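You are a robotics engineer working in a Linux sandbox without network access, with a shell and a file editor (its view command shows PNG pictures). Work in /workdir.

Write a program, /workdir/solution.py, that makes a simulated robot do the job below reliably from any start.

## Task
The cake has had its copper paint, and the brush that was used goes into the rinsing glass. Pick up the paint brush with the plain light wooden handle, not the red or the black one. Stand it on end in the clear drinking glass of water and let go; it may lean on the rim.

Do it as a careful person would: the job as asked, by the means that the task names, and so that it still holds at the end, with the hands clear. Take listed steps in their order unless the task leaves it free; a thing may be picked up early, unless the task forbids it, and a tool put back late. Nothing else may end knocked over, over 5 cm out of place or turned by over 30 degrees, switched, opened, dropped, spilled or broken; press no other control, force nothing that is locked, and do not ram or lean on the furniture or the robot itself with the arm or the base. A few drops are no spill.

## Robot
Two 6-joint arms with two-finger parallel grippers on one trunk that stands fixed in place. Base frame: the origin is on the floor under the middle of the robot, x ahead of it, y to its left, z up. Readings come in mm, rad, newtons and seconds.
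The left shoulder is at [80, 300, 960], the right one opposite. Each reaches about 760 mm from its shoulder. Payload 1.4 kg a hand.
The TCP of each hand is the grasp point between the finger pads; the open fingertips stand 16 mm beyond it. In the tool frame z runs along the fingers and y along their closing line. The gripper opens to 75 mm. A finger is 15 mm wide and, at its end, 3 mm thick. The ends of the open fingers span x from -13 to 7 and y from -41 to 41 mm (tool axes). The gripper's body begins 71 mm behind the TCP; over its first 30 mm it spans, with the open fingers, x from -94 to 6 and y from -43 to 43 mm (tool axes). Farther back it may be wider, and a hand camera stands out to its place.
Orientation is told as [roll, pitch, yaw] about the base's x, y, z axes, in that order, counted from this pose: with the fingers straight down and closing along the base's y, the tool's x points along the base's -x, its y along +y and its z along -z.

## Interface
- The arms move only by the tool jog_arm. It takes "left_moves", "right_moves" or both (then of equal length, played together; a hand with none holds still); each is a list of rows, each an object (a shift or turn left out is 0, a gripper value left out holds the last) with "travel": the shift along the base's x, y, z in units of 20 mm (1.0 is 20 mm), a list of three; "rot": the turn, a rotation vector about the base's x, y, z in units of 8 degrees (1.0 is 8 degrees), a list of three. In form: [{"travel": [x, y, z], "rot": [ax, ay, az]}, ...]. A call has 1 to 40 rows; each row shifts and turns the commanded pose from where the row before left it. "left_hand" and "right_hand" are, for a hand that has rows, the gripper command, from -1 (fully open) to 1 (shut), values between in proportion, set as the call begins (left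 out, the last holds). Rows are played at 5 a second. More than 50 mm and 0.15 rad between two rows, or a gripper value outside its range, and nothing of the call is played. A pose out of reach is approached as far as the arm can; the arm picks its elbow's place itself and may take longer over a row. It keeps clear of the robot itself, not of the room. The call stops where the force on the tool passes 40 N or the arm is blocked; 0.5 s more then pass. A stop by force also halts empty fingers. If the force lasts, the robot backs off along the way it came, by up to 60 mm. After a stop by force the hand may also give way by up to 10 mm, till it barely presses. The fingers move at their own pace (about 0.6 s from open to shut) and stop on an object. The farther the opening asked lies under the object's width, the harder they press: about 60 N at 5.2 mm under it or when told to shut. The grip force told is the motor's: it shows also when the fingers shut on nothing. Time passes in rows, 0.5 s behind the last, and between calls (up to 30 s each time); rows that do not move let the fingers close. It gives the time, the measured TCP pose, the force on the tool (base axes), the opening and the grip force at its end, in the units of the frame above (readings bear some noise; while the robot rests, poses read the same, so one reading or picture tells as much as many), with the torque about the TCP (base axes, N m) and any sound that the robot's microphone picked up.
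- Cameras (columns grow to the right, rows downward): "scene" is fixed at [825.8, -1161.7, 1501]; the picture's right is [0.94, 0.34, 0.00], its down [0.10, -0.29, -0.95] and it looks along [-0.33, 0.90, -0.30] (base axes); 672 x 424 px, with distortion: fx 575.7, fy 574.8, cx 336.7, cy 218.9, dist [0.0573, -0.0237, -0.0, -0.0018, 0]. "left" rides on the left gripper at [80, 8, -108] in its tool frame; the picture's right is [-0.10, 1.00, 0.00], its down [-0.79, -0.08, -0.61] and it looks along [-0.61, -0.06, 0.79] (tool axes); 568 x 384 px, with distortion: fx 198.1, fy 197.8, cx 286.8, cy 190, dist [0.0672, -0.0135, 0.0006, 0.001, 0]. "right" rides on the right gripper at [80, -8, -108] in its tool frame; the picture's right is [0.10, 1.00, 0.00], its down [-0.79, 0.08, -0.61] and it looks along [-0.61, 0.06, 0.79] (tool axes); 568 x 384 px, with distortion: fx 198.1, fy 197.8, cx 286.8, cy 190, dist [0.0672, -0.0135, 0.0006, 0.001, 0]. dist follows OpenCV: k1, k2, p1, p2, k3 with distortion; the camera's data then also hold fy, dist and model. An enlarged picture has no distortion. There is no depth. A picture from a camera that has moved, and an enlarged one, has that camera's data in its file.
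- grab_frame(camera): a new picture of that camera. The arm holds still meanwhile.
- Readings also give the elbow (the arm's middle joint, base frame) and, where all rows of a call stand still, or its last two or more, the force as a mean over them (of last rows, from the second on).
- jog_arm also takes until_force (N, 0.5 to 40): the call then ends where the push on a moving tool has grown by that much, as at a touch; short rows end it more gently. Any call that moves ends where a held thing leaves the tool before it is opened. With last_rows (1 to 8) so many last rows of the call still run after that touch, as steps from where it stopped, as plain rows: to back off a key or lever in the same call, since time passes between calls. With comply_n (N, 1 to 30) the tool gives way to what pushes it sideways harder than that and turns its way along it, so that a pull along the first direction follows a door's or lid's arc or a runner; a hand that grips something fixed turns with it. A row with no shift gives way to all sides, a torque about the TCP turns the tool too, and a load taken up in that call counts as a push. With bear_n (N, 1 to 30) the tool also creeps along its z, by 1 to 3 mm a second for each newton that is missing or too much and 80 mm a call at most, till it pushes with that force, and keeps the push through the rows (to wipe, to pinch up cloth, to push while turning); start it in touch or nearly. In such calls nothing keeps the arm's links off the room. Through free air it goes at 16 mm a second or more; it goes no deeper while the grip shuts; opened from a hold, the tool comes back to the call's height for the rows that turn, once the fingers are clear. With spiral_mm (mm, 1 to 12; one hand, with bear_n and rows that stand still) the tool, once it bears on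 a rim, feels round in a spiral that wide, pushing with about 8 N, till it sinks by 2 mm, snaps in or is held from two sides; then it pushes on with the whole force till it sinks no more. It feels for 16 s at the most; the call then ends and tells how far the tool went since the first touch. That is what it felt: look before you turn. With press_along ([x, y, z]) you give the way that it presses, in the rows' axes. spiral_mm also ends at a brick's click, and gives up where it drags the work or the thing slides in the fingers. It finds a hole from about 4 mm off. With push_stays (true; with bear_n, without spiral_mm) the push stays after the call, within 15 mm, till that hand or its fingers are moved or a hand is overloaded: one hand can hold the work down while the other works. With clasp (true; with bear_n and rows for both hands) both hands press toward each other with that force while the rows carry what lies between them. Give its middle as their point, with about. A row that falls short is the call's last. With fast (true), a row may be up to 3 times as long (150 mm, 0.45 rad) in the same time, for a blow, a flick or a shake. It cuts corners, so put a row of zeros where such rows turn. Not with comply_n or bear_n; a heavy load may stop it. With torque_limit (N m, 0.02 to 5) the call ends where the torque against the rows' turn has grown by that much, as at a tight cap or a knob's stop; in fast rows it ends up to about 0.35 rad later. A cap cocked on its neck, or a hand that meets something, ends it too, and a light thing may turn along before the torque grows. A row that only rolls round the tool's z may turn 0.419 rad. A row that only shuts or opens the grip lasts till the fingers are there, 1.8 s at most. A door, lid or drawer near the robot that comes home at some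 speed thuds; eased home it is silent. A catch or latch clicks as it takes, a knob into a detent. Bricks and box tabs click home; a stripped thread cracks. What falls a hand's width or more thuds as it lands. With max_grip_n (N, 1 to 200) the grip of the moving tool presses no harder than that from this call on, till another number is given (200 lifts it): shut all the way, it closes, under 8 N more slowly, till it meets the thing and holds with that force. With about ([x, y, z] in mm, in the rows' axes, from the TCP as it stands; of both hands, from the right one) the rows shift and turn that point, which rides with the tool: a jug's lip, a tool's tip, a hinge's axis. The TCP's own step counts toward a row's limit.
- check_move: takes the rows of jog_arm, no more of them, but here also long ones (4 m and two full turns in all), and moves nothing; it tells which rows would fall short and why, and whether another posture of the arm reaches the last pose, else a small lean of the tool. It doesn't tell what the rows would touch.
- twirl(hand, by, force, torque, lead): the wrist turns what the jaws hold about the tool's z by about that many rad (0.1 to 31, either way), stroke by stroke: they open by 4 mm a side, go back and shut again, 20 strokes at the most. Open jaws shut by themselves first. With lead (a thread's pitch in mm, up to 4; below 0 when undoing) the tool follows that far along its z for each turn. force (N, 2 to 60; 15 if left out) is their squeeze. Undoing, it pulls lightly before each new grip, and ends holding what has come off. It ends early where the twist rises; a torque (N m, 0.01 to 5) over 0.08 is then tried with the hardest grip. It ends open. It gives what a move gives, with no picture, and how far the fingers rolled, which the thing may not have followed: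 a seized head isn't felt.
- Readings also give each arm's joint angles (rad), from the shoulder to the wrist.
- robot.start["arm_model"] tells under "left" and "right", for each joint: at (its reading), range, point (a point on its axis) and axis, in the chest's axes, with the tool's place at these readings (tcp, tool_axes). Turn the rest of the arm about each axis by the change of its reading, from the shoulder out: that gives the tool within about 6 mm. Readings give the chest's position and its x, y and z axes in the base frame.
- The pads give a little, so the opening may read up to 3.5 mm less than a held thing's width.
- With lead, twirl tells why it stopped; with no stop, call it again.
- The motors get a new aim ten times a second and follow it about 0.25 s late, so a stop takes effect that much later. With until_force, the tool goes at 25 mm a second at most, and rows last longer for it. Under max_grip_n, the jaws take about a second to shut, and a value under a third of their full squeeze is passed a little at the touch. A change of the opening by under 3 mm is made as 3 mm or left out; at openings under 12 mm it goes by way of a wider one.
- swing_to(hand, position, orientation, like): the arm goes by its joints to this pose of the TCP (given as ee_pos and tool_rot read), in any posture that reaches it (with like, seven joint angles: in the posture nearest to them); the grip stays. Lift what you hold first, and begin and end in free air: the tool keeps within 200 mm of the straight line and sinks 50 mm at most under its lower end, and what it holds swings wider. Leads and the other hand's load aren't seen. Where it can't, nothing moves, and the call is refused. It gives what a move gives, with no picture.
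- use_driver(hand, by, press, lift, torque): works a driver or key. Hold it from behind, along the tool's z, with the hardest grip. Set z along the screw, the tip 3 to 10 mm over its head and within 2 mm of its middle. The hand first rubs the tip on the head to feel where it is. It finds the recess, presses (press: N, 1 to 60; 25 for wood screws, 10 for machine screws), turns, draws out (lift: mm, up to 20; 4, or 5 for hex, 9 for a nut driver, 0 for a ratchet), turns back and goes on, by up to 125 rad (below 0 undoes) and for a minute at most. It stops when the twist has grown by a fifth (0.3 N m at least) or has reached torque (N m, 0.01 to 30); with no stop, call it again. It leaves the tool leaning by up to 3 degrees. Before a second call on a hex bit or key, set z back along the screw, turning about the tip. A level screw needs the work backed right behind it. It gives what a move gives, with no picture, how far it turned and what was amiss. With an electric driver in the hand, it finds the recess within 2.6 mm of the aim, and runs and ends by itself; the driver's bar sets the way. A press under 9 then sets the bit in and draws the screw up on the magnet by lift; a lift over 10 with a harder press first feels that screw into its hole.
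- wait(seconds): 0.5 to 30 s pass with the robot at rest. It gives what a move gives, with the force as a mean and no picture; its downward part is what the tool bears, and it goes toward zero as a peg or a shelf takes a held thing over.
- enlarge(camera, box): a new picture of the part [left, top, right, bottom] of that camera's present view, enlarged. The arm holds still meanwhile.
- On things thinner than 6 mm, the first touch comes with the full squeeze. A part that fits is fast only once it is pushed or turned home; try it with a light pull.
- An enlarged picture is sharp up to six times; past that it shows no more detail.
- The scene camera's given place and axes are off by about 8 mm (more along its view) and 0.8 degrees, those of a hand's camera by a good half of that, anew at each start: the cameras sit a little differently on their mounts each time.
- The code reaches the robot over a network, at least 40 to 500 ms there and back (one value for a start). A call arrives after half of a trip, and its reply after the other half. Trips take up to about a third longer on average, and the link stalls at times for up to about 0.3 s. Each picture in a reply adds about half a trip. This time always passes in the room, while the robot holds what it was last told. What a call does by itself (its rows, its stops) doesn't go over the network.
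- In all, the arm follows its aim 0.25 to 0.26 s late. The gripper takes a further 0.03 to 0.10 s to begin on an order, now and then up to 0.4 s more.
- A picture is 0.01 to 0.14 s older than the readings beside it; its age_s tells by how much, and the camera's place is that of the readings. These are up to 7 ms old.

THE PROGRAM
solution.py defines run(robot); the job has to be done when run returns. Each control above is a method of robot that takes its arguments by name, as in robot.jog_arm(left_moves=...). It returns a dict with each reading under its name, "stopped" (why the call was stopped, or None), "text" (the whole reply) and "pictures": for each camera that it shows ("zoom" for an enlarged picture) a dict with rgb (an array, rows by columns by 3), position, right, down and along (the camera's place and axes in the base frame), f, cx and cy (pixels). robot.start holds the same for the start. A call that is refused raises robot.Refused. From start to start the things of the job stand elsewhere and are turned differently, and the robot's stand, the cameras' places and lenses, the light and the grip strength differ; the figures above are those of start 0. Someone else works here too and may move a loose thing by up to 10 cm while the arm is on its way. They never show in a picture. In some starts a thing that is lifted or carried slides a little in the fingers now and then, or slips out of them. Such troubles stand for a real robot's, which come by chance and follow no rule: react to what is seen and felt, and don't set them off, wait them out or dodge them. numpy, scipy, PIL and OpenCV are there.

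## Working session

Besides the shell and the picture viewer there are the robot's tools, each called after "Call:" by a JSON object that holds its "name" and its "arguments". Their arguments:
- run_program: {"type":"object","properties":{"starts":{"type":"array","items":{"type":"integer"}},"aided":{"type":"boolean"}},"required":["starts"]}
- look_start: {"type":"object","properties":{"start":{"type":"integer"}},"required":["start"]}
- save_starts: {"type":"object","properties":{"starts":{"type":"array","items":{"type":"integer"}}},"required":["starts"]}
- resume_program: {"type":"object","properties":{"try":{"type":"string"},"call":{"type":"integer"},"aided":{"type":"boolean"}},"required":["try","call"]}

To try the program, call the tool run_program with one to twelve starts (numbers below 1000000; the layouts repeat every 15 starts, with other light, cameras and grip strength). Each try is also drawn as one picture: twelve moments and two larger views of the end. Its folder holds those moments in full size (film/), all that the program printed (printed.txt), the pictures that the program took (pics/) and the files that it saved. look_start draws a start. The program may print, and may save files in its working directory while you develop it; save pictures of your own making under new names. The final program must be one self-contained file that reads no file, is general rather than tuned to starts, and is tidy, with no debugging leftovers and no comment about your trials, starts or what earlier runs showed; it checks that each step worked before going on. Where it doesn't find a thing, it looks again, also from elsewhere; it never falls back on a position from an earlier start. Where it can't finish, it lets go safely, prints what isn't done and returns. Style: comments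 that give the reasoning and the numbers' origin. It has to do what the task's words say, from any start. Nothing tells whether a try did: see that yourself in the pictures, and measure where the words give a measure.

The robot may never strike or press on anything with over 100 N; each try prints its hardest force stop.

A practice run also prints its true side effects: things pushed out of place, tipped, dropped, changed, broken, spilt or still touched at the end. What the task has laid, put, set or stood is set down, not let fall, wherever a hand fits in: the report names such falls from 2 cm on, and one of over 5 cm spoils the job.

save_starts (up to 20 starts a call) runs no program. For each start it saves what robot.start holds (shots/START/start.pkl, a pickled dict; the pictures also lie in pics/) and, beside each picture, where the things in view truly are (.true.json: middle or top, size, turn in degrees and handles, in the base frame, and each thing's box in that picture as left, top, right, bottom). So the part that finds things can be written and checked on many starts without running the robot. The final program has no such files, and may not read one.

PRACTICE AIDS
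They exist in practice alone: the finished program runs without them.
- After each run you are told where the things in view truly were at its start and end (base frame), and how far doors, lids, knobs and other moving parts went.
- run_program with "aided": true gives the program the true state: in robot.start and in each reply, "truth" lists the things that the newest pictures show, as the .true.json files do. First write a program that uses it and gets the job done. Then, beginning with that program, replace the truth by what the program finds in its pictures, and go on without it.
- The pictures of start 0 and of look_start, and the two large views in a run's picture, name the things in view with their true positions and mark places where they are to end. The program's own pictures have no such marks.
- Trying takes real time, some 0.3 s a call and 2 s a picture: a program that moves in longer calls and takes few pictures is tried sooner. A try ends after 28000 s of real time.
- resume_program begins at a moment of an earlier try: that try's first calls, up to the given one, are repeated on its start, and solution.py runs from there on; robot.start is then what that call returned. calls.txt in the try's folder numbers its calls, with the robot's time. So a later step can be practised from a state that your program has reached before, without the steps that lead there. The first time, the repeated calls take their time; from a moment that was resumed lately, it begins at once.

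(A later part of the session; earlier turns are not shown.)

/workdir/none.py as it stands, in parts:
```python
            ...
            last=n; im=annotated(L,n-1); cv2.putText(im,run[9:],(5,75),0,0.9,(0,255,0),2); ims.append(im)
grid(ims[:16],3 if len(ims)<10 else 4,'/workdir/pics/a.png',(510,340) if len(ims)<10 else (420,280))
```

Call:
{"name": "run_program", "arguments": {"starts": [100,101,102,103,104,105,106,107,108,109,110,111], "aided": false}}

```text
start 100: the program ran to its end; ended at 177 s after 172 calls; force stops 0; side effects: none; picture: runs/016_start100/film.png
truly, at the start (base frame, mm): wooden paint brush middle [433.0, 154.0, 918.0], turned 5.0 degrees; rinsing glass middle [610.0, 162.0, 960.0], turned -90.0 degrees; wooden paint brush bristles middle [518.0, 162.0, 918.0], turned to 0.3 degrees (shut 0.0, open 55.0); top tool cabinet drawer middle [602.0, 385.0, 779.0], slid to 0.0 (shut 0.0, open 475.0); wide black brush bristles middle [670.0, 311.0, 920.0], turned to 0.4 degrees (shut 0.0, open 55.0); wide black brush middle [664.0, 401.0, 919.0], turned -86.0 degrees; pink icing comb middle [680.0, -350.0, 915.0], turned -90.0 degrees; second tool cabinet drawer middle [602.0, 385.0, 635.0], slid to 0.0 (shut 0.0, open 475.0); fine red brush middle [706.0, 410.0, 917.0], turned -93.0 degrees; left base cupboard door middle [404.0, -142.0, 510.0], turned to 0.0 degrees (shut 0.0, open 108.0)
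truly, at the end (base frame, mm): wooden paint brush middle [638.0, 155.0, 1002.0], turned 163.0 degrees; rinsing glass middle [610.0, 162.0, 960.0], turned -90.0 degrees; wide black brush bristles middle [670.0, 311.0, 920.0], turned to 0.4 degrees (shut 0.0, open 55.0); wide black brush middle [664.0, 401.0, 919.0], turned -86.0 degrees; pink icing comb middle [680.0, -350.0, 915.0], turned -90.0 degrees; fine red brush bristles middle [702.0, 328.0, 917.0], turned to 0.3 degrees (shut 0.0, open 55.0); fine red brush middle [706.0, 410.0, 917.0], turned -93.0 degrees
truly, parts that move: wooden paint brush bristles turns from 0 (shut) to 55 (open) degrees: 0.3 at the start, -1.3 to 0.5 on the way, 0 at the end; top tool cabinet drawer slides from 0 (shut) to 475 (open) mm: 0 at the start, 0 to 0 on the way, 0 at the end; wide black brush bristles turns from 0 (shut) to 55 (open) degrees: 0.4 at the start, 0.4 to 0.4 on the way, 0.4 at the end; second tool cabinet drawer slides from 0 (shut) to 475 (open) mm: 0 at the start, 0 to 0 on the way, 0 at the end; left base cupboard door turns from 0 (shut) to 108 (open) degrees: 0 at the start, 0 to 0 on the way, 0 at the end; fine red brush bristles turns from 0 (shut) to 55 (open) degrees: 0.3 at the start, 0.3 to 0.3 on the way, 0.3 at the end; turntable platter turns from 0 (shut) to 360 (open) degrees: 0 at the start, 0 to 0 on the way, 0 at the end
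Starting over: the brush isn't under the hand
Starting over: can't see both the glass and the wooden brush on the counter
The wooden brush stands in the glass.

start 101: the program ran to its end; ended at 126 s after 103 calls; force stops 0; side effects: none; picture: runs/016_start101/film.png
truly, at the start (base frame, mm): wooden paint brush middle [488.0, 211.0, 918.0], turned -24.0 degrees; rinsing glass middle [560.0, 30.0, 960.0], turned -90.0 degrees; wide black brush middle [614.0, 269.0, 919.0], turned -86.0 degrees; wide black brush bristles middle [620.0, 179.0, 920.0], turned to 0.4 degrees (shut 0.0, open 55.0); top tool cabinet drawer middle [552.0, 385.0, 779.0], slid to 0.0 (shut 0.0, open 475.0); fine red brush middle [656.0, 278.0, 917.0], turned -93.0 degrees; pink icing comb middle [630.0, -350.0, 915.0], turned -90.0 degrees
truly, at the end (base frame, mm): wooden paint brush middle [536.0, 45.0, 1002.0], turned -31.0 degrees; rinsing glass middle [560.0, 30.0, 960.0], turned -90.0 degrees; wide black brush middle [614.0, 269.0, 919.0], turned -86.0 degrees; pink icing comb middle [630.0, -350.0, 915.0], turned -90.0 degrees; wide black brush bristles middle [620.0, 179.0, 920.0], turned to 0.4 degrees (shut 0.0, open 55.0); fine red brush middle [656.0, 278.0, 917.0], turned -93.0 degrees; fine red brush bristles middle [652.0, 196.0, 917.0], turned to 0.3 degrees (shut 0.0, open 55.0); top tool cabinet drawer middle [552.0, 385.0, 779.0], slid to 0.0 (shut 0.0, open 475.0)
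truly, parts that move: wide black brush bristles turns from 0 (shut) to 55 (open) degrees: 0.4 at the start, 0.4 to 0.4 on the way, 0.4 at the end; top tool cabinet drawer slides from 0 (shut) to 475 (open) mm: 0 at the start, 0 to 0 on the way, 0 at the end; fine red brush bristles turns from 0 (shut) to 55 (open) degrees: 0.3 at the start, 0.3 to 0.3 on the way, 0.3 at the end; wooden paint brush bristles turns from 0 (shut) to 55 (open) degrees: 0.3 at the start, -0.2 to 2.1 on the way, -0.2 at the end; second tool cabinet drawer slides from 0 (shut) to 475 (open) mm: 0 at the start, 0 to 0 on the way, 0 at the end; turntable platter turns from 0 (shut) to 360 (open) degrees: 0 at the start, 0 to 0 on the way, 0 at the end
The wooden brush stands in the glass.

start 102: the program ran to its end; ended at 84 s after 62 calls; force stops 0; side effects: none; picture: runs/016_start102/film.png
truly, at the start (base frame, mm): wooden paint brush middle [372.0, -237.0, 918.0], turned 82.0 degrees; rinsing glass middle [560.0, -193.0, 960.0], turned -90.0 degrees; top tool cabinet drawer middle [552.0, 335.0, 779.0], slid to 0.0 (shut 0.0, open 475.0); wooden paint brush bristles middle [385.0, -152.0, 918.0], turned to 0.3 degrees (shut 0.0, open 55.0); pink icing comb middle [630.0, -400.0, 915.0], turned -90.0 degrees; wide black brush middle [614.0, 46.0, 919.0], turned -86.0 degrees; fine red brush middle [656.0, 55.0, 917.0], turned -93.0 degrees
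truly, at the end (base frame, mm): wooden paint brush middle [588.0, -186.0, 1002.0], turned -166.0 degrees; rinsing glass middle [560.0, -193.0, 960.0], turned -90.0 degrees; pink icing comb middle [630.0, -400.0, 915.0], turned -90.0 degrees; small paint bowl middle [678.0, -263.0, 937.0], turned -90.0 degrees; top tool cabinet drawer middle [552.0, 335.0, 779.0], slid to 0.0 (shut 0.0, open 475.0); wide black brush middle [614.0, 46.0, 919.0], turned -86.0 degrees; wide black brush bristles middle [620.0, -44.0, 920.0], turned to 0.4 degrees (shut 0.0, open 55.0); fine red brush middle [656.0, 55.0, 917.0], turned -93.0 degrees
truly, parts that move: top tool cabinet drawer slides from 0 (shut) to 475 (open) mm: 0 at the start, 0 to 0 on the way, 0 at the end; wooden paint brush bristles turns from 0 (shut) to 55 (open) degrees: 0.3 at the start, -3.3 to 0.5 on the way, -0 at the end; wide black brush bristles turns from 0 (shut) to 55 (open) degrees: 0.4 at the start, 0.4 to 0.4 on the way, 0.4 at the end; left base cupboard door turns from 0 (shut) to 108 (open) degrees: 0 at the start, 0 to 0 on the way, 0 at the end; turntable platter turns from 0 (shut) to 360 (open) degrees: 0 at the start, 0 to 0 on the way, 0 at the end
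The wooden brush stands in the glass.

start 103: the program ran to its end; ended at 71 s after 62 calls; force stops 0; side effects: none; picture: runs/016_start103/film.png
truly, at the start (base frame, mm): wooden paint brush middle [398.0, 88.0, 918.0], turned 129.0 degrees; rinsing glass middle [560.0, 61.0, 960.0], turned -90.0 degrees; wooden paint brush bristles middle [344.0, 154.0, 918.0], turned to 0.3 degrees (shut 0.0, open 55.0); wide black brush middle [614.0, 300.0, 919.0], turned -86.0 degrees; wide black brush bristles middle [620.0, 210.0, 920.0], turned to 0.4 degrees (shut 0.0, open 55.0); top tool cabinet drawer middle [552.0, 285.0, 779.0], slid to 0.0 (shut 0.0, open 475.0); fine red brush middle [656.0, 309.0, 917.0], turned -93.0 degrees; pink icing comb middle [630.0, -450.0, 915.0], turned -90.0 degrees
truly, at the end (base frame, mm): wooden paint brush middle [588.0, 53.0, 1002.0], turned 158.0 degrees; rinsing glass middle [560.0, 61.0, 960.0], turned -90.0 degrees; wide black brush middle [614.0, 300.0, 919.0], turned -86.0 degrees; wide black brush bristles middle [620.0, 210.0, 920.0], turned to 0.4 degrees (shut 0.0, open 55.0); fine red brush middle [656.0, 309.0, 917.0], turned -93.0 degrees; fine red brush bristles middle [652.0, 227.0, 917.0], turned to 0.3 degrees (shut 0.0, open 55.0); pink icing comb middle [630.0, -450.0, 915.0], turned -90.0 degrees; top tool cabinet drawer middle [552.0, 285.0, 779.0], slid to 0.0 (shut 0.0, open 475.0)
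truly, parts that move: wooden paint brush bristles turns from 0 (shut) to 55 (open) degrees: 0.3 at the start, -2.8 to 0.4 on the way, 0.1 at the end; wide black brush bristles turns from 0 (shut) to 55 (open) degrees: 0.4 at the start, 0.4 to 0.4 on the way, 0.4 at the end; top tool cabinet drawer slides from 0 (shut) to 475 (open) mm: 0 at the start, 0 to 0 on the way, 0 at the end; fine red brush bristles turns from 0 (shut) to 55 (open) degrees: 0.3 at the start, 0.3 to 0.3 on the way, 0.3 at the end; second tool cabinet drawer slides from 0 (shut) to 475 (open) mm: 0 at the start, 0 to 0 on the way, 0 at the end; turntable platter turns from 0 (shut) to 360 (open) degrees: 0 at the start, 0 to 0 on the way, 0 at the end
The wooden brush stands in the glass.

start 104: the program ran to its end; ended at 78 s after 65 calls; force stops 0; side effects: none; picture: runs/016_start104/film.png
truly, at the start (base frame, mm): wooden paint brush middle [463.0, -21.0, 918.0], turned 102.0 degrees; rinsing glass middle [709.0, -50.0, 960.0], turned -90.0 degrees; wooden paint brush bristles middle [445.0, 63.0, 918.0], turned to 0.3 degrees (shut 0.0, open 55.0); top tool cabinet drawer middle [552.0, 335.0, 779.0], slid to 0.0 (shut 0.0, open 475.0); pink icing comb middle [630.0, -400.0, 915.0], turned -90.0 degrees
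truly, at the end (base frame, mm): wooden paint brush middle [680.0, -49.0, 1003.0], turned -7.0 degrees; rinsing glass middle [709.0, -50.0, 960.0], turned -90.0 degrees; pink icing comb middle [630.0, -400.0, 915.0], turned -90.0 degrees; top tool cabinet drawer middle [552.0, 335.0, 779.0], slid to 0.0 (shut 0.0, open 475.0)
truly, parts that move: wooden paint brush bristles turns from 0 (shut) to 55 (open) degrees: 0.3 at the start, -0.2 to 0.4 on the way, -0 at the end; top tool cabinet drawer slides from 0 (shut) to 475 (open) mm: 0 at the start, 0 to 0 on the way, 0 at the end; wide black brush bristles turns from 0 (shut) to 55 (open) degrees: 0.4 at the start, 0.4 to 0.4 on the way, 0.4 at the end; turntable platter turns from 0 (shut) to 360 (open) degrees: 0 at the start, 0 to 0 on the way, 0 at the end; fine red brush bristles turns from 0 (shut) to 55 (open) degrees: 0.3 at the start, 0.3 to 0.3 on the way, 0.3 at the end
The wooden brush stands in the glass.

start 105: the program ran to its end; ended at 68 s after 62 calls; force stops 0; side effects: none; picture: runs/016_start105/film.png
truly, at the start (base frame, mm): wooden paint brush middle [406.0, -35.0, 918.0], turned -146.0 degrees; rinsing glass middle [620.0, -50.0, 960.0], turned -90.0 degrees; top tool cabinet drawer middle [552.0, 335.0, 779.0], slid to 0.0 (shut 0.0, open 475.0); wooden paint brush bristles middle [335.0, -83.0, 918.0], turned to 0.3 degrees (shut 0.0, open 55.0); wide black brush middle [674.0, 189.0, 919.0], turned -86.0 degrees; pink icing comb middle [630.0, -400.0, 915.0], turned -90.0 degrees; fine red brush middle [716.0, 198.0, 917.0], turned -93.0 degrees; wide black brush bristles middle [680.0, 99.0, 920.0], turned to 0.4 degrees (shut 0.0, open 55.0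)
truly, at the end (base frame, mm): wooden paint brush middle [645.0, -35.0, 1002.0], turned -152.0 degrees; rinsing glass middle [620.0, -50.0, 960.0], turned -90.0 degrees; pink icing comb middle [630.0, -400.0, 915.0], turned -90.0 degrees; wide black brush middle [674.0, 189.0, 919.0], turned -86.0 degrees; top tool cabinet drawer middle [552.0, 335.0, 779.0], slid to 0.0 (shut 0.0, open 475.0); fine red brush middle [716.0, 198.0, 917.0], turned -93.0 degrees; wide black brush bristles middle [680.0, 99.0, 920.0], turned to 0.4 degrees (shut 0.0, open 55.0)
truly, parts that move: top tool cabinet drawer slides from 0 (shut) to 475 (open) mm: 0 at the start, 0 to 0 on the way, 0 at the end; wooden paint brush bristles turns from 0 (shut) to 55 (open) degrees: 0.3 at the start, -2 to 0.4 on the way, -0 at the end; wide black brush bristles turns from 0 (shut) to 55 (open) degrees: 0.4 at the start, 0.4 to 0.4 on the way, 0.4 at the end; turntable platter turns from 0 (shut) to 360 (open) degrees: 0 at the start, 0 to 0 on the way, 0 at the end; fine red brush bristles turns from 0 (shut) to 55 (open) degrees: 0.3 at the start, 0.3 to 0.3 on the way, 0.3 at the end
The wooden brush stands in the glass.

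start 106: the program ran to its end; ended at 107 s after 79 calls; force stops 0; side effects: none; picture: runs/016_start106/film.png
truly, at the start (base frame, mm): wooden paint brush middle [508.0, -132.0, 918.0], turned 114.0 degrees; rinsing glass middle [610.0, -134.0, 960.0], turned -90.0 degrees; wooden paint brush bristles middle [473.0, -54.0, 918.0], turned to 0.3 degrees (shut 0.0, open 55.0); top tool cabinet drawer middle [602.0, 335.0, 779.0], slid to 0.0 (shut 0.0, open 475.0); pink icing comb middle [680.0, -400.0, 915.0], turned -90.0 degrees; second tool cabinet drawer middle [602.0, 335.0, 635.0], slid to 0.0 (shut 0.0, open 475.0); left base cupboard door middle [404.0, -192.0, 510.0], turned to 0.0 degrees (shut 0.0, open 108.0); wide black brush middle [664.0, 105.0, 919.0], turned -86.0 degrees; small paint bowl middle [728.0, -204.0, 937.0], turned -90.0 degrees; fine red brush middle [706.0, 114.0, 917.0], turned -93.0 degrees
truly, at the end (base frame, mm): wooden paint brush middle [638.0, -127.0, 1002.0], turned -159.0 degrees; rinsing glass middle [610.0, -134.0, 960.0], turned -90.0 degrees; pink icing comb middle [680.0, -400.0, 915.0], turned -90.0 degrees; wide black brush middle [664.0, 105.0, 919.0], turned -86.0 degrees; top tool cabinet drawer middle [602.0, 335.0, 779.0], slid to 0.0 (shut 0.0, open 475.0); small paint bowl middle [728.0, -204.0, 937.0], turned -90.0 degrees
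truly, parts that move: wooden paint brush bristles turns from 0 (shut) to 55 (open) degrees: 0.3 at the start, -1.2 to 0.5 on the way, 0 at the end; top tool cabinet drawer slides from 0 (shut) to 475 (open) mm: 0 at the start, 0 to 0 on the way, 0 at the end; second tool cabinet drawer slides from 0 (shut) to 475 (open) mm: 0 at the start, 0 to 0 on the way, 0 at the end; left base cupboard door turns from 0 (shut) to 108 (open) degrees: 0 at the start, 0 to 0 on the way, 0 at the end; wide black brush bristles turns from 0 (shut) to 55 (open) degrees: 0.4 at the start, 0.4 to 0.4 on the way, 0.4 at the end; turntable platter turns from 0 (shut) to 360 (open) degrees: 0 at the start, 0 to 0 on the way, 0 at the end; fine red brush bristles turns from 0 (shut) to 55 (open) degrees: 0.3 at the start, 0.3 to 0.3 on the way, 0.3 at the end
Starting over: the brush has been moved
The wooden brush stands in the glass.

start 107: the program ran to its end; ended at 68 s after 62 calls; force stops 0; side effects: none; picture: runs/016_start107/film.png
truly, at the start (base frame, mm): wooden paint brush middle [396.0, -237.0, 918.0], turned 105.0 degrees; rinsing glass middle [560.0, -170.0, 960.0], turned -90.0 degrees; top tool cabinet drawer middle [552.0, 335.0, 779.0], slid to 0.0 (shut 0.0, open 475.0); wooden paint brush bristles middle [373.0, -155.0, 918.0], turned to 0.3 degrees (shut 0.0, open 55.0); wide black brush middle [614.0, 69.0, 919.0], turned -86.0 degrees; pink icing comb middle [630.0, -400.0, 915.0], turned -90.0 degrees; fine red brush middle [656.0, 78.0, 917.0], turned -93.0 degrees
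truly, at the end (base frame, mm): wooden paint brush middle [588.0, -163.0, 1002.0], turned -164.0 degrees; rinsing glass middle [560.0, -170.0, 960.0], turned -90.0 degrees; pink icing comb middle [630.0, -400.0, 915.0], turned -90.0 degrees; small paint bowl middle [678.0, -240.0, 937.0], turned -90.0 degrees; wide black brush middle [614.0, 69.0, 919.0], turned -86.0 degrees; top tool cabinet drawer middle [552.0, 335.0, 779.0], slid to 0.0 (shut 0.0, open 475.0); fine red brush middle [656.0, 78.0, 917.0], turned -93.0 degrees; wide black brush bristles middle [620.0, -21.0, 920.0], turned to 0.4 degrees (shut 0.0, open 55.0)
truly, parts that move: top tool cabinet drawer slides from 0 (shut) to 475 (open) mm: 0 at the start, 0 to 0 on the way, 0 at the end; wooden paint brush bristles turns from 0 (shut) to 55 (open) degrees: 0.3 at the start, -2.5 to 0.4 on the way, -0 at the end; wide black brush bristles turns from 0 (shut) to 55 (open) degrees: 0.4 at the start, 0.4 to 0.4 on the way, 0.4 at the end; left base cupboard door turns from 0 (shut) to 108 (open) degrees: 0 at the start, 0 to 0 on the way, 0 at the end; turntable platter turns from 0 (shut) to 360 (open) degrees: 0 at the start, 0 to 0 on the way, 0 at the end; fine red brush bristles turns from 0 (shut) to 55 (open) degrees: 0.3 at the start, 0.3 to 0.3 on the way, 0.3 at the end
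The wooden brush stands in the glass.

start 108: the program ran to its end; ended at 111 s after 80 calls; force stops 0; side effects: none; picture: runs/016_start108/film.png
truly, at the start (base frame, mm): wooden paint brush middle [428.0, -11.0, 918.0], turned -124.0 degrees; rinsing glass middle [610.0, -110.0, 960.0], turned -90.0 degrees; wooden paint brush bristles middle [380.0, -82.0, 918.0], turned to 0.3 degrees (shut 0.0, open 55.0); top tool cabinet drawer middle [602.0, 335.0, 779.0], slid to 0.0 (shut 0.0, open 475.0); second tool cabinet drawer middle [602.0, 335.0, 635.0], slid to 0.0 (shut 0.0, open 475.0); pink icing comb middle [680.0, -400.0, 915.0], turned -90.0 degrees; left base cupboard door middle [404.0, -192.0, 510.0], turned to 0.0 degrees (shut 0.0, open 108.0); wide black brush middle [664.0, 129.0, 919.0], turned -86.0 degrees; fine red brush middle [706.0, 138.0, 917.0], turned -93.0 degrees; small paint bowl middle [728.0, -180.0, 937.0], turned -90.0 degrees; wide black brush bristles middle [670.0, 39.0, 920.0], turned to 0.4 degrees (shut 0.0, open 55.0)
truly, at the end (base frame, mm): wooden paint brush middle [638.0, -104.0, 1002.0], turned -166.0 degrees; rinsing glass middle [610.0, -110.0, 960.0], turned -90.0 degrees; wide black brush middle [664.0, 129.0, 919.0], turned -86.0 degrees; pink icing comb middle [680.0, -400.0, 915.0], turned -90.0 degrees; top tool cabinet drawer middle [602.0, 335.0, 779.0], slid to 0.0 (shut 0.0, open 475.0); fine red brush middle [706.0, 138.0, 917.0], turned -93.0 degrees
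truly, parts that move: wooden paint brush bristles turns from 0 (shut) to 55 (open) degrees: 0.3 at the start, -2.6 to 0.4 on the way, 0.1 at the end; top tool cabinet drawer slides from 0 (shut) to 475 (open) mm: 0 at the start, 0 to 0 on the way, 0 at the end; second tool cabinet drawer slides from 0 (shut) to 475 (open) mm: 0 at the start, 0 to 0 on the way, 0 at the end; left base cupboard door turns from 0 (shut) to 108 (open) degrees: 0 at the start, 0 to 0 on the way, 0 at the end; wide black brush bristles turns from 0 (shut) to 55 (open) degrees: 0.4 at the start, 0.4 to 0.4 on the way, 0.4 at the end; fine red brush bristles turns from 0 (shut) to 55 (open) degrees: 0.3 at the start, 0.3 to 0.3 on the way, 0.3 at the end; turntable platter turns from 0 (shut) to 360 (open) degrees: 0 at the start, 0 to 0 on the way, 0 at the end
Starting over: the brush isn't under the hand
The wooden brush stands in the glass.

start 109: the program ran to its end; ended at 62 s after 60 calls; force stops 0; side effects: none; picture: runs/016_start109/film.png
truly, at the start (base frame, mm): wooden paint brush middle [439.0, -31.0, 918.0], turned -134.0 degrees; rinsing glass middle [560.0, -190.0, 960.0], turned -90.0 degrees; top tool cabinet drawer middle [552.0, 285.0, 779.0], slid to 0.0 (shut 0.0, open 475.0); pink icing comb middle [630.0, -450.0, 915.0], turned -90.0 degrees; wooden paint brush bristles middle [380.0, -93.0, 918.0], turned to 0.3 degrees (shut 0.0, open 55.0); wide black brush middle [614.0, 49.0, 919.0], turned -86.0 degrees; fine red brush middle [656.0, 58.0, 917.0], turned -93.0 degrees
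truly, at the end (base frame, mm): wooden paint brush middle [588.0, -199.0, 1002.0], turned 161.0 degrees; rinsing glass middle [560.0, -190.0, 960.0], turned -90.0 degrees; small paint bowl middle [678.0, -260.0, 937.0], turned -90.0 degrees; pink icing comb middle [630.0, -450.0, 915.0], turned -90.0 degrees; top tool cabinet drawer middle [552.0, 285.0, 779.0], slid to 0.0 (shut 0.0, open 475.0); wide black brush middle [614.0, 49.0, 919.0], turned -86.0 degrees; wide black brush bristles middle [620.0, -41.0, 920.0], turned to 0.4 degrees (shut 0.0, open 55.0); fine red brush middle [656.0, 58.0, 917.0], turned -93.0 degrees
truly, parts that move: top tool cabinet drawer slides from 0 (shut) to 475 (open) mm: 0 at the start, 0 to 0 on the way, 0 at the end; wooden paint brush bristles turns from 0 (shut) to 55 (open) degrees: 0.3 at the start, -7.3 to 0.4 on the way, 0.2 at the end; wide black brush bristles turns from 0 (shut) to 55 (open) degrees: 0.4 at the start, 0.4 to 0.4 on the way, 0.4 at the end; fine red brush bristles turns from 0 (shut) to 55 (open) degrees: 0.3 at the start, 0.3 to 0.3 on the way, 0.3 at the end; second tool cabinet drawer slides from 0 (shut) to 475 (open) mm: 0 at the start, 0 to 0 on the way, 0 at the end; turntable platter turns from 0 (shut) to 360 (open) degrees: 0 at the start, 0 to 0 on the way, 0 at the end
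The wooden brush stands in the glass.

start 110: the program ran to its end; ended at 71 s after 61 calls; force stops 0; side effects: none; picture: runs/016_start110/film.png
truly, at the start (base frame, mm): wooden paint brush middle [395.0, -45.0, 918.0], turned -152.0 degrees; rinsing glass middle [560.0, -89.0, 960.0], turned -90.0 degrees; top tool cabinet drawer middle [552.0, 335.0, 779.0], slid to 0.0 (shut 0.0, open 475.0); wide black brush middle [614.0, 150.0, 919.0], turned -86.0 degrees; fine red brush middle [656.0, 159.0, 917.0], turned -93.0 degrees; wooden paint brush bristles middle [319.0, -86.0, 918.0], turned to 0.3 degrees (shut 0.0, open 55.0); pink icing comb middle [630.0, -400.0, 915.0], turned -90.0 degrees; wide black brush bristles middle [620.0, 60.0, 920.0], turned to 0.4 degrees (shut 0.0, open 55.0)
truly, at the end (base frame, mm): wooden paint brush middle [588.0, -81.0, 1003.0], turned -157.0 degrees; rinsing glass middle [560.0, -89.0, 960.0], turned -90.0 degrees; pink icing comb middle [630.0, -400.0, 915.0], turned -90.0 degrees; wide black brush middle [614.0, 150.0, 919.0], turned -86.0 degrees; fine red brush middle [656.0, 159.0, 917.0], turned -93.0 degrees; small paint bowl middle [678.0, -160.0, 937.0], turned -90.0 degrees; top tool cabinet drawer middle [552.0, 335.0, 779.0], slid to 0.0 (shut 0.0, open 475.0); wide black brush bristles middle [620.0, 60.0, 920.0], turned to 0.4 degrees (shut 0.0, open 55.0)
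truly, parts that move: top tool cabinet drawer slides from 0 (shut) to 475 (open) mm: 0 at the start, 0 to 0 on the way, 0 at the end; wooden paint brush bristles turns from 0 (shut) to 55 (open) degrees: 0.3 at the start, -0 to 0.4 on the way, -0 at the end; wide black brush bristles turns from 0 (shut) to 55 (open) degrees: 0.4 at the start, 0.4 to 0.4 on the way, 0.4 at the end; fine red brush bristles turns from 0 (shut) to 55 (open) degrees: 0.3 at the start, 0.3 to 0.3 on the way, 0.3 at the end; turntable platter turns from 0 (shut) to 360 (open) degrees: 0 at the start, 0 to 0 on the way, 0 at the end
The wooden brush stands in the glass.

start 111: the program ran to its end; ended at 70 s after 60 calls; force stops 0; side effects: none; picture: runs/016_start111/film.png
truly, at the start (base frame, mm): wooden paint brush middle [395.0, -126.0, 918.0], turned 65.0 degrees; rinsing glass middle [560.0, -123.0, 960.0], turned -90.0 degrees; top tool cabinet drawer middle [552.0, 385.0, 779.0], slid to 0.0 (shut 0.0, open 475.0); wide black brush middle [614.0, 116.0, 919.0], turned -86.0 degrees; wooden paint brush bristles middle [432.0, -49.0, 918.0], turned to 0.3 degrees (shut 0.0, open 55.0); fine red brush middle [656.0, 125.0, 917.0], turned -93.0 degrees; pink icing comb middle [630.0, -350.0, 915.0], turned -90.0 degrees; wide black brush bristles middle [620.0, 26.0, 920.0], turned to 0.4 degrees (shut 0.0, open 55.0)
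truly, at the end (base frame, mm): wooden paint brush middle [590.0, -123.0, 1005.0], turned -179.0 degrees; rinsing glass middle [560.0, -123.0, 960.0], turned -90.0 degrees; pink icing comb middle [630.0, -350.0, 915.0], turned -90.0 degrees; wide black brush middle [614.0, 116.0, 919.0], turned -86.0 degrees; small paint bowl middle [678.0, -194.0, 937.0], turned -90.0 degrees; fine red brush middle [656.0, 125.0, 917.0], turned -93.0 degrees; top tool cabinet drawer middle [552.0, 385.0, 779.0], slid to 0.0 (shut 0.0, open 475.0); wide black brush bristles middle [620.0, 26.0, 920.0], turned to 0.4 degrees (shut 0.0, open 55.0)
truly, parts that move: top tool cabinet drawer slides from 0 (shut) to 475 (open) mm: 0 at the start, 0 to 0 on the way, 0 at the end; wooden paint brush bristles turns from 0 (shut) to 55 (open) degrees: 0.3 at the start, 0.1 to 0.4 on the way, 0.3 at the end; wide black brush bristles turns from 0 (shut) to 55 (open) degrees: 0.4 at the start, 0.4 to 0.4 on the way, 0.4 at the end; left base cupboard door turns from 0 (shut) to 108 (open) degrees: 0 at the start, 0 to 0 on the way, 0 at the end; fine red brush bristles turns from 0 (shut) to 55 (open) degrees: 0.3 at the start, 0.3 to 0.3 on the way, 0.3 at the end; turntable platter turns from 0 (shut) to 360 (open) degrees: 0 at the start, 0 to 0 on the way, 0 at the end
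The wooden brush stands in the glass.
```

View /workdir/runs/016_start100/film.png

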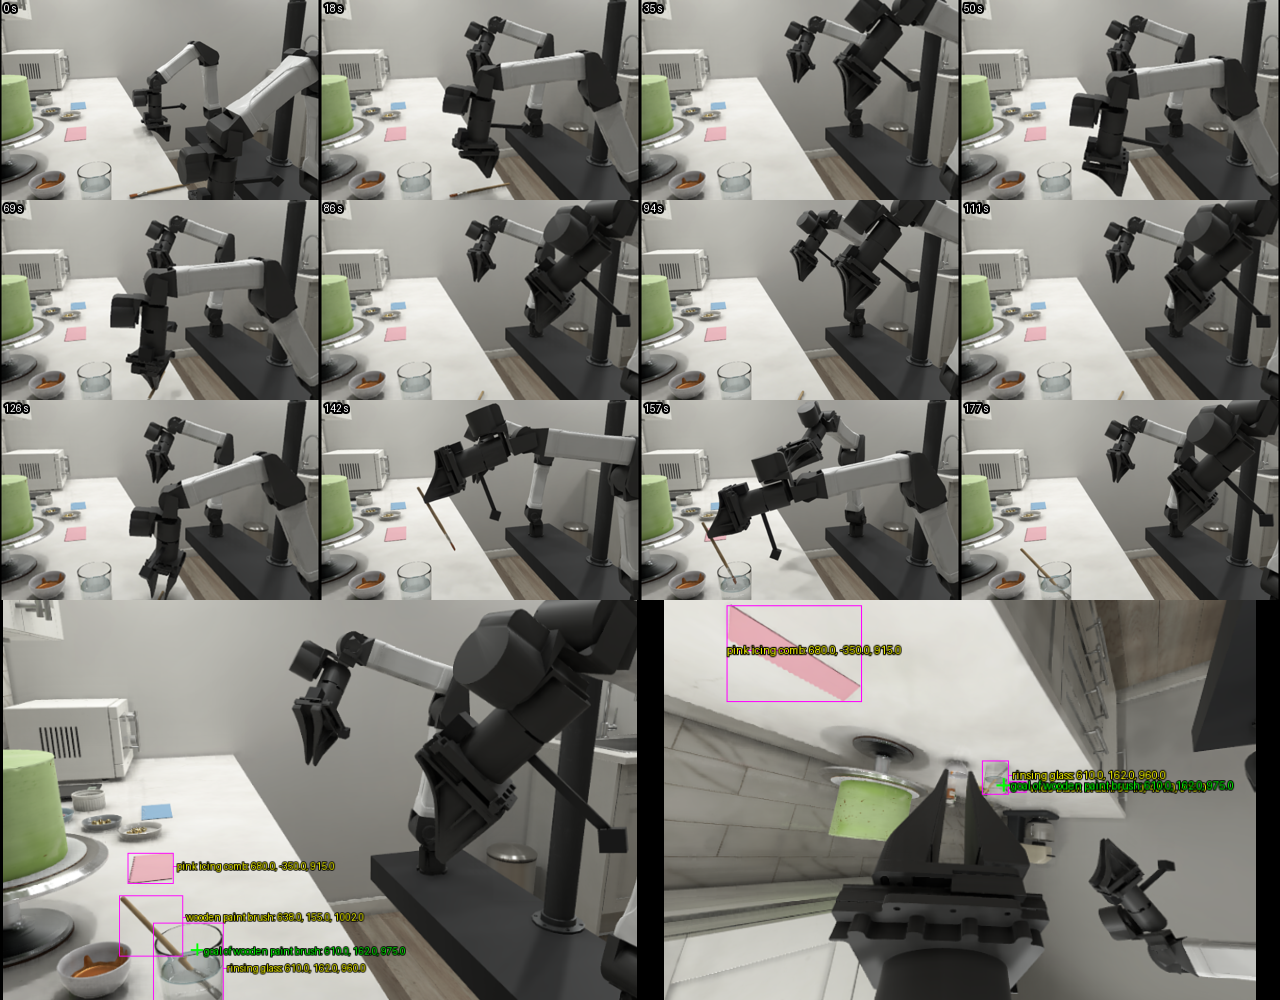

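```bash
cd /workdir && ls runs/016_start100 runs/016_start100/pics | head -120; cat runs/016_start100/calls.txt | cut -c1-150 | head -120
```

```text
runs/016_start100:
calls.txt
film
film.png
pics
printed.txt
solution.py

runs/016_start100/pics:
000_left.json
000_left.png
000_right.json
000_right.png
000_scene.json
000_scene.png
006_scene.json
006_scene.png
007_zoom.json
007_zoom.png
008_zoom.json
008_zoom.png
009_right.json
009_right.png
010_zoom.json
010_zoom.png
011_zoom.json
011_zoom.png
012_left.json
012_left.png
013_zoom.json
013_zoom.png
014_zoom.json
014_zoom.png
015_zoom.json
015_zoom.png
018_left.json
018_left.png
020_left.json
020_left.png
027_scene.json
027_scene.png
028_zoom.json
028_zoom.png
029_zoom.json
029_zoom.png
030_zoom.json
030_zoom.png
031_right.json
031_right.png
032_zoom.json
032_zoom.png
033_left.json
033_left.png
034_zoom.json
034_zoom.png
035_zoom.json
035_zoom.png
036_zoom.json
036_zoom.png
037_zoom.json
037_zoom.png
041_scene.json
041_scene.png
042_zoom.json
042_zoom.png
043_zoom.json
043_zoom.png
044_zoom.json
044_zoom.png
045_zoom.json
045_zoom.png
046_right.json
046_right.png
047_zoom.json
047_zoom.png
048_zoom.json
048_zoom.png
049_left.json
049_left.png
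050_zoom.json
050_zoom.png
051_zoom.json
051_zoom.png
057_left.json
057_left.png
059_left.json
059_left.png
086_scene.json
086_scene.png
087_zoom.json
087_zoom.png
088_zoom.json
088_zoom.png
089_zoom.json
089_zoom.png
090_right.json
090_right.png
091_zoom.json
091_zoom.png
092_left.json
092_left.png
093_zoom.json
093_zoom.png
094_zoom.json
094_zoom.png
098_scene.json
098_scene.png
099_zoom.json
099_zoom.png
100_zoom.json
100_zoom.png
101_zoom.json
101_zoom.png
102_right.json
102_right.png
103_zoom.json
103_zoom.png
104_zoom.json
104_zoom.png
105_zoom.json
1 2.0 s jog_arm
2 4.9 s jog_arm
3 6.9 s jog_arm
4 9.8 s jog_arm
5 10.0 s grab_frame
6 10.5 s enlarge
7 11.1 s enlarge
8 11.4 s grab_frame
9 11.6 s enlarge
10 12.1 s enlarge
11 12.5 s grab_frame
12 12.8 s enlarge
13 13.2 s enlarge
14 13.7 s enlarge
15 18.1 s jog_arm
16 18.3 s grab_frame
17 20.1 s jog_arm
18 20.3 s grab_frame
19 21.4 s jog_arm
20 22.8 s jog_arm
21 24.3 s jog_arm
22 26.4 s jog_arm
23 29.2 s jog_arm
24 29.4 s grab_frame
25 29.6 s enlarge
26 30.1 s enlarge
27 30.4 s enlarge
28 30.8 s grab_frame
29 31.0 s enlarge
30 31.4 s grab_frame
31 31.7 s enlarge
32 32.2 s enlarge
33 32.6 s enlarge
34 32.9 s enlarge
35 35.4 s jog_arm
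36 37.6 s jog_arm
37 37.8 s grab_frame
38 38.0 s enlarge
39 38.5 s enlarge
40 38.9 s enlarge
41 39.2 s enlarge
42 39.5 s grab_frame
43 39.8 s enlarge
44 40.5 s enlarge
45 40.9 s grab_frame
46 41.1 s enlarge
47 41.5 s enlarge
48 44.1 s jog_arm
49 46.4 s jog_arm
50 50.1 s jog_arm
51 50.3 s grab_frame
52 52.2 s jog_arm
53 52.3 s grab_frame
54 53.8 s jog_arm
55 54.8 s jog_arm
56 55.9 s jog_arm
57 56.9 s jog_arm
58 58.8 s jog_arm
59 60.0 s jog_arm
60 61.7 s jog_arm
61 63.1 s jog_arm
62 65.0 s jog_arm
63 69.3 s jog_arm
64 71.2 s jog_arm
65 72.2 s jog_arm
66 73.3 s jog_arm
67 74.3 s jog_arm
68 75.4 s jog_arm
69 76.4 s jog_arm
70 78.5 s jog_arm
71 80.0 s jog_arm
72 82.0 s jog_arm
73 86.3 s jog_arm
74 86.4 s grab_frame
75 86.7 s enlarge
76 87.2 s enlarge
77 87.5 s enlarge
78 87.9 s grab_frame
79 88.1 s enlarge
80 88.6 s grab_frame
81 88.8 s enlarge
82 89.3 s enlarge
83 91.7 s jog_arm
84 94.0 s jog_arm
85 94.1 s grab_frame
86 94.3 s enlarge
87 94.8 s enlarge
88 95.2 s enlarge
89 95.5 s grab_frame
90 95.7 s enlarge
91 96.2 s enlarge
92 96.5 s enlarge
93 96.8 s grab_frame
94 97.0 s enlarge
95 97.5 s enlarge
96 97.8 s enlarge
97 98.2 s enlarge
98 101.0 s jog_arm
99 103.7 s jog_arm
100 103.8 s grab_frame
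101 104.1 s enlarge
102 104.6 s enlarge
103 104.9 s enlarge
104 105.3 s grab_frame
105 105.5 s enlarge
106 106.0 s grab_frame
107 106.2 s enlarge
108 108.8 s jog_arm
109 110.9 s jog_arm
110 111.0 s grab_frame
111 111.3 s enlarge
112 111.8 s enlarge
113 112.1 s enlarge
114 112.5 s enlarge
115 112.8 s grab_frame
116 113.1 s enlarge
117 113.8 s enlarge
118 114.1 s grab_frame
119 114.4 s enlarge
120 114.9 s enlarge
```

```bash
cd /workdir && ls runs/016_start100/pics/*.png | sed 's/.*\///' | tr '\n' ' ' && python3 - <<'EOF'
import cv2,glob,os,numpy as np
fs=[f for f in sorted(glob.glob('runs/016_start100/pics/*.png')) if 86<=int(os.path.basename(f)[:3])<=140]
T=[]
for f in fs:
    im=cv2.imread(f); s=min(300/im.shape[1],200/im.shape[0]); im=cv2.resize(im,None,fx=s,fy=s,interpolation=cv2.INTER_AREA)
    c=np.zeros((200,300,3),np.uint8); c[:im.shape[0],:im.shape[1]]=im[:200,:300]; cv2.putText(c,os.path.basename(f)[:-4],(2,14),0,0.5,(0,0,255),1); T.append(c)
while len(T)%6: T.append(np.zeros_like(T[0]))
cv2.imwrite('pics/a.png',np.vstack([np.hstack(T[i:i+6]) for i in range(0,len(T),6)]))
EOF
```

```text
000_left.png 000_right.png 000_scene.png 006_scene.png 007_zoom.png 008_zoom.png 009_right.png 010_zoom.png 011_zoom.png 012_left.png 013_zoom.png 014_zoom.png 015_zoom.png 018_left.png 020_left.png 027_scene.png 028_zoom.png 029_zoom.png 030_zoom.png 031_right.png 032_zoom.png 033_left.png 034_zoom.png 035_zoom.png 036_zoom.png 037_zoom.png 041_scene.png 042_zoom.png 043_zoom.png 044_zoom.png 045_zoom.png 046_right.png 047_zoom.png 048_zoom.png 049_left.png 050_zoom.png 051_zoom.png 057_left.png 059_left.png 086_scene.png 087_zoom.png 088_zoom.png 089_zoom.png 090_right.png 091_zoom.png 092_left.png 093_zoom.png 094_zoom.png 098_scene.png 099_zoom.png 100_zoom.png 101_zoom.png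 102_right.png 103_zoom.png 104_zoom.png 105_zoom.png 106_left.png 107_zoom.png 108_zoom.png 109_zoom.png 110_zoom.png 114_scene.png 115_zoom.png 116_zoom.png 117_zoom.png 118_right.png 119_zoom.png 120_left.png 121_zoom.png 125_scene.png 126_zoom.png 127_zoom.png 128_zoom.png 129_zoom.png 130_right.png 131_zoom.png 132_zoom.png 133_left.png 134_zoom.png 135_zoom.png 136_zoom.png 139_left.png 141_left.png 156_scene.png 157_zoom.png 158_zoom.png 160_right.png 161_zoom.png 162_zoom.png 166_scene.png 167_zoom.png 168_zoom.png 169_right.png 170_zoom.png 171_zoom.png 174_scene.png 175_zoom.png 176_zoom.png 177_right.png 178_zoom.png 179_zoom.png 187_scene.png 188_zoom.png 189_zoom.png 190_right.png 191_zoom.png 192_zoom.png 
```

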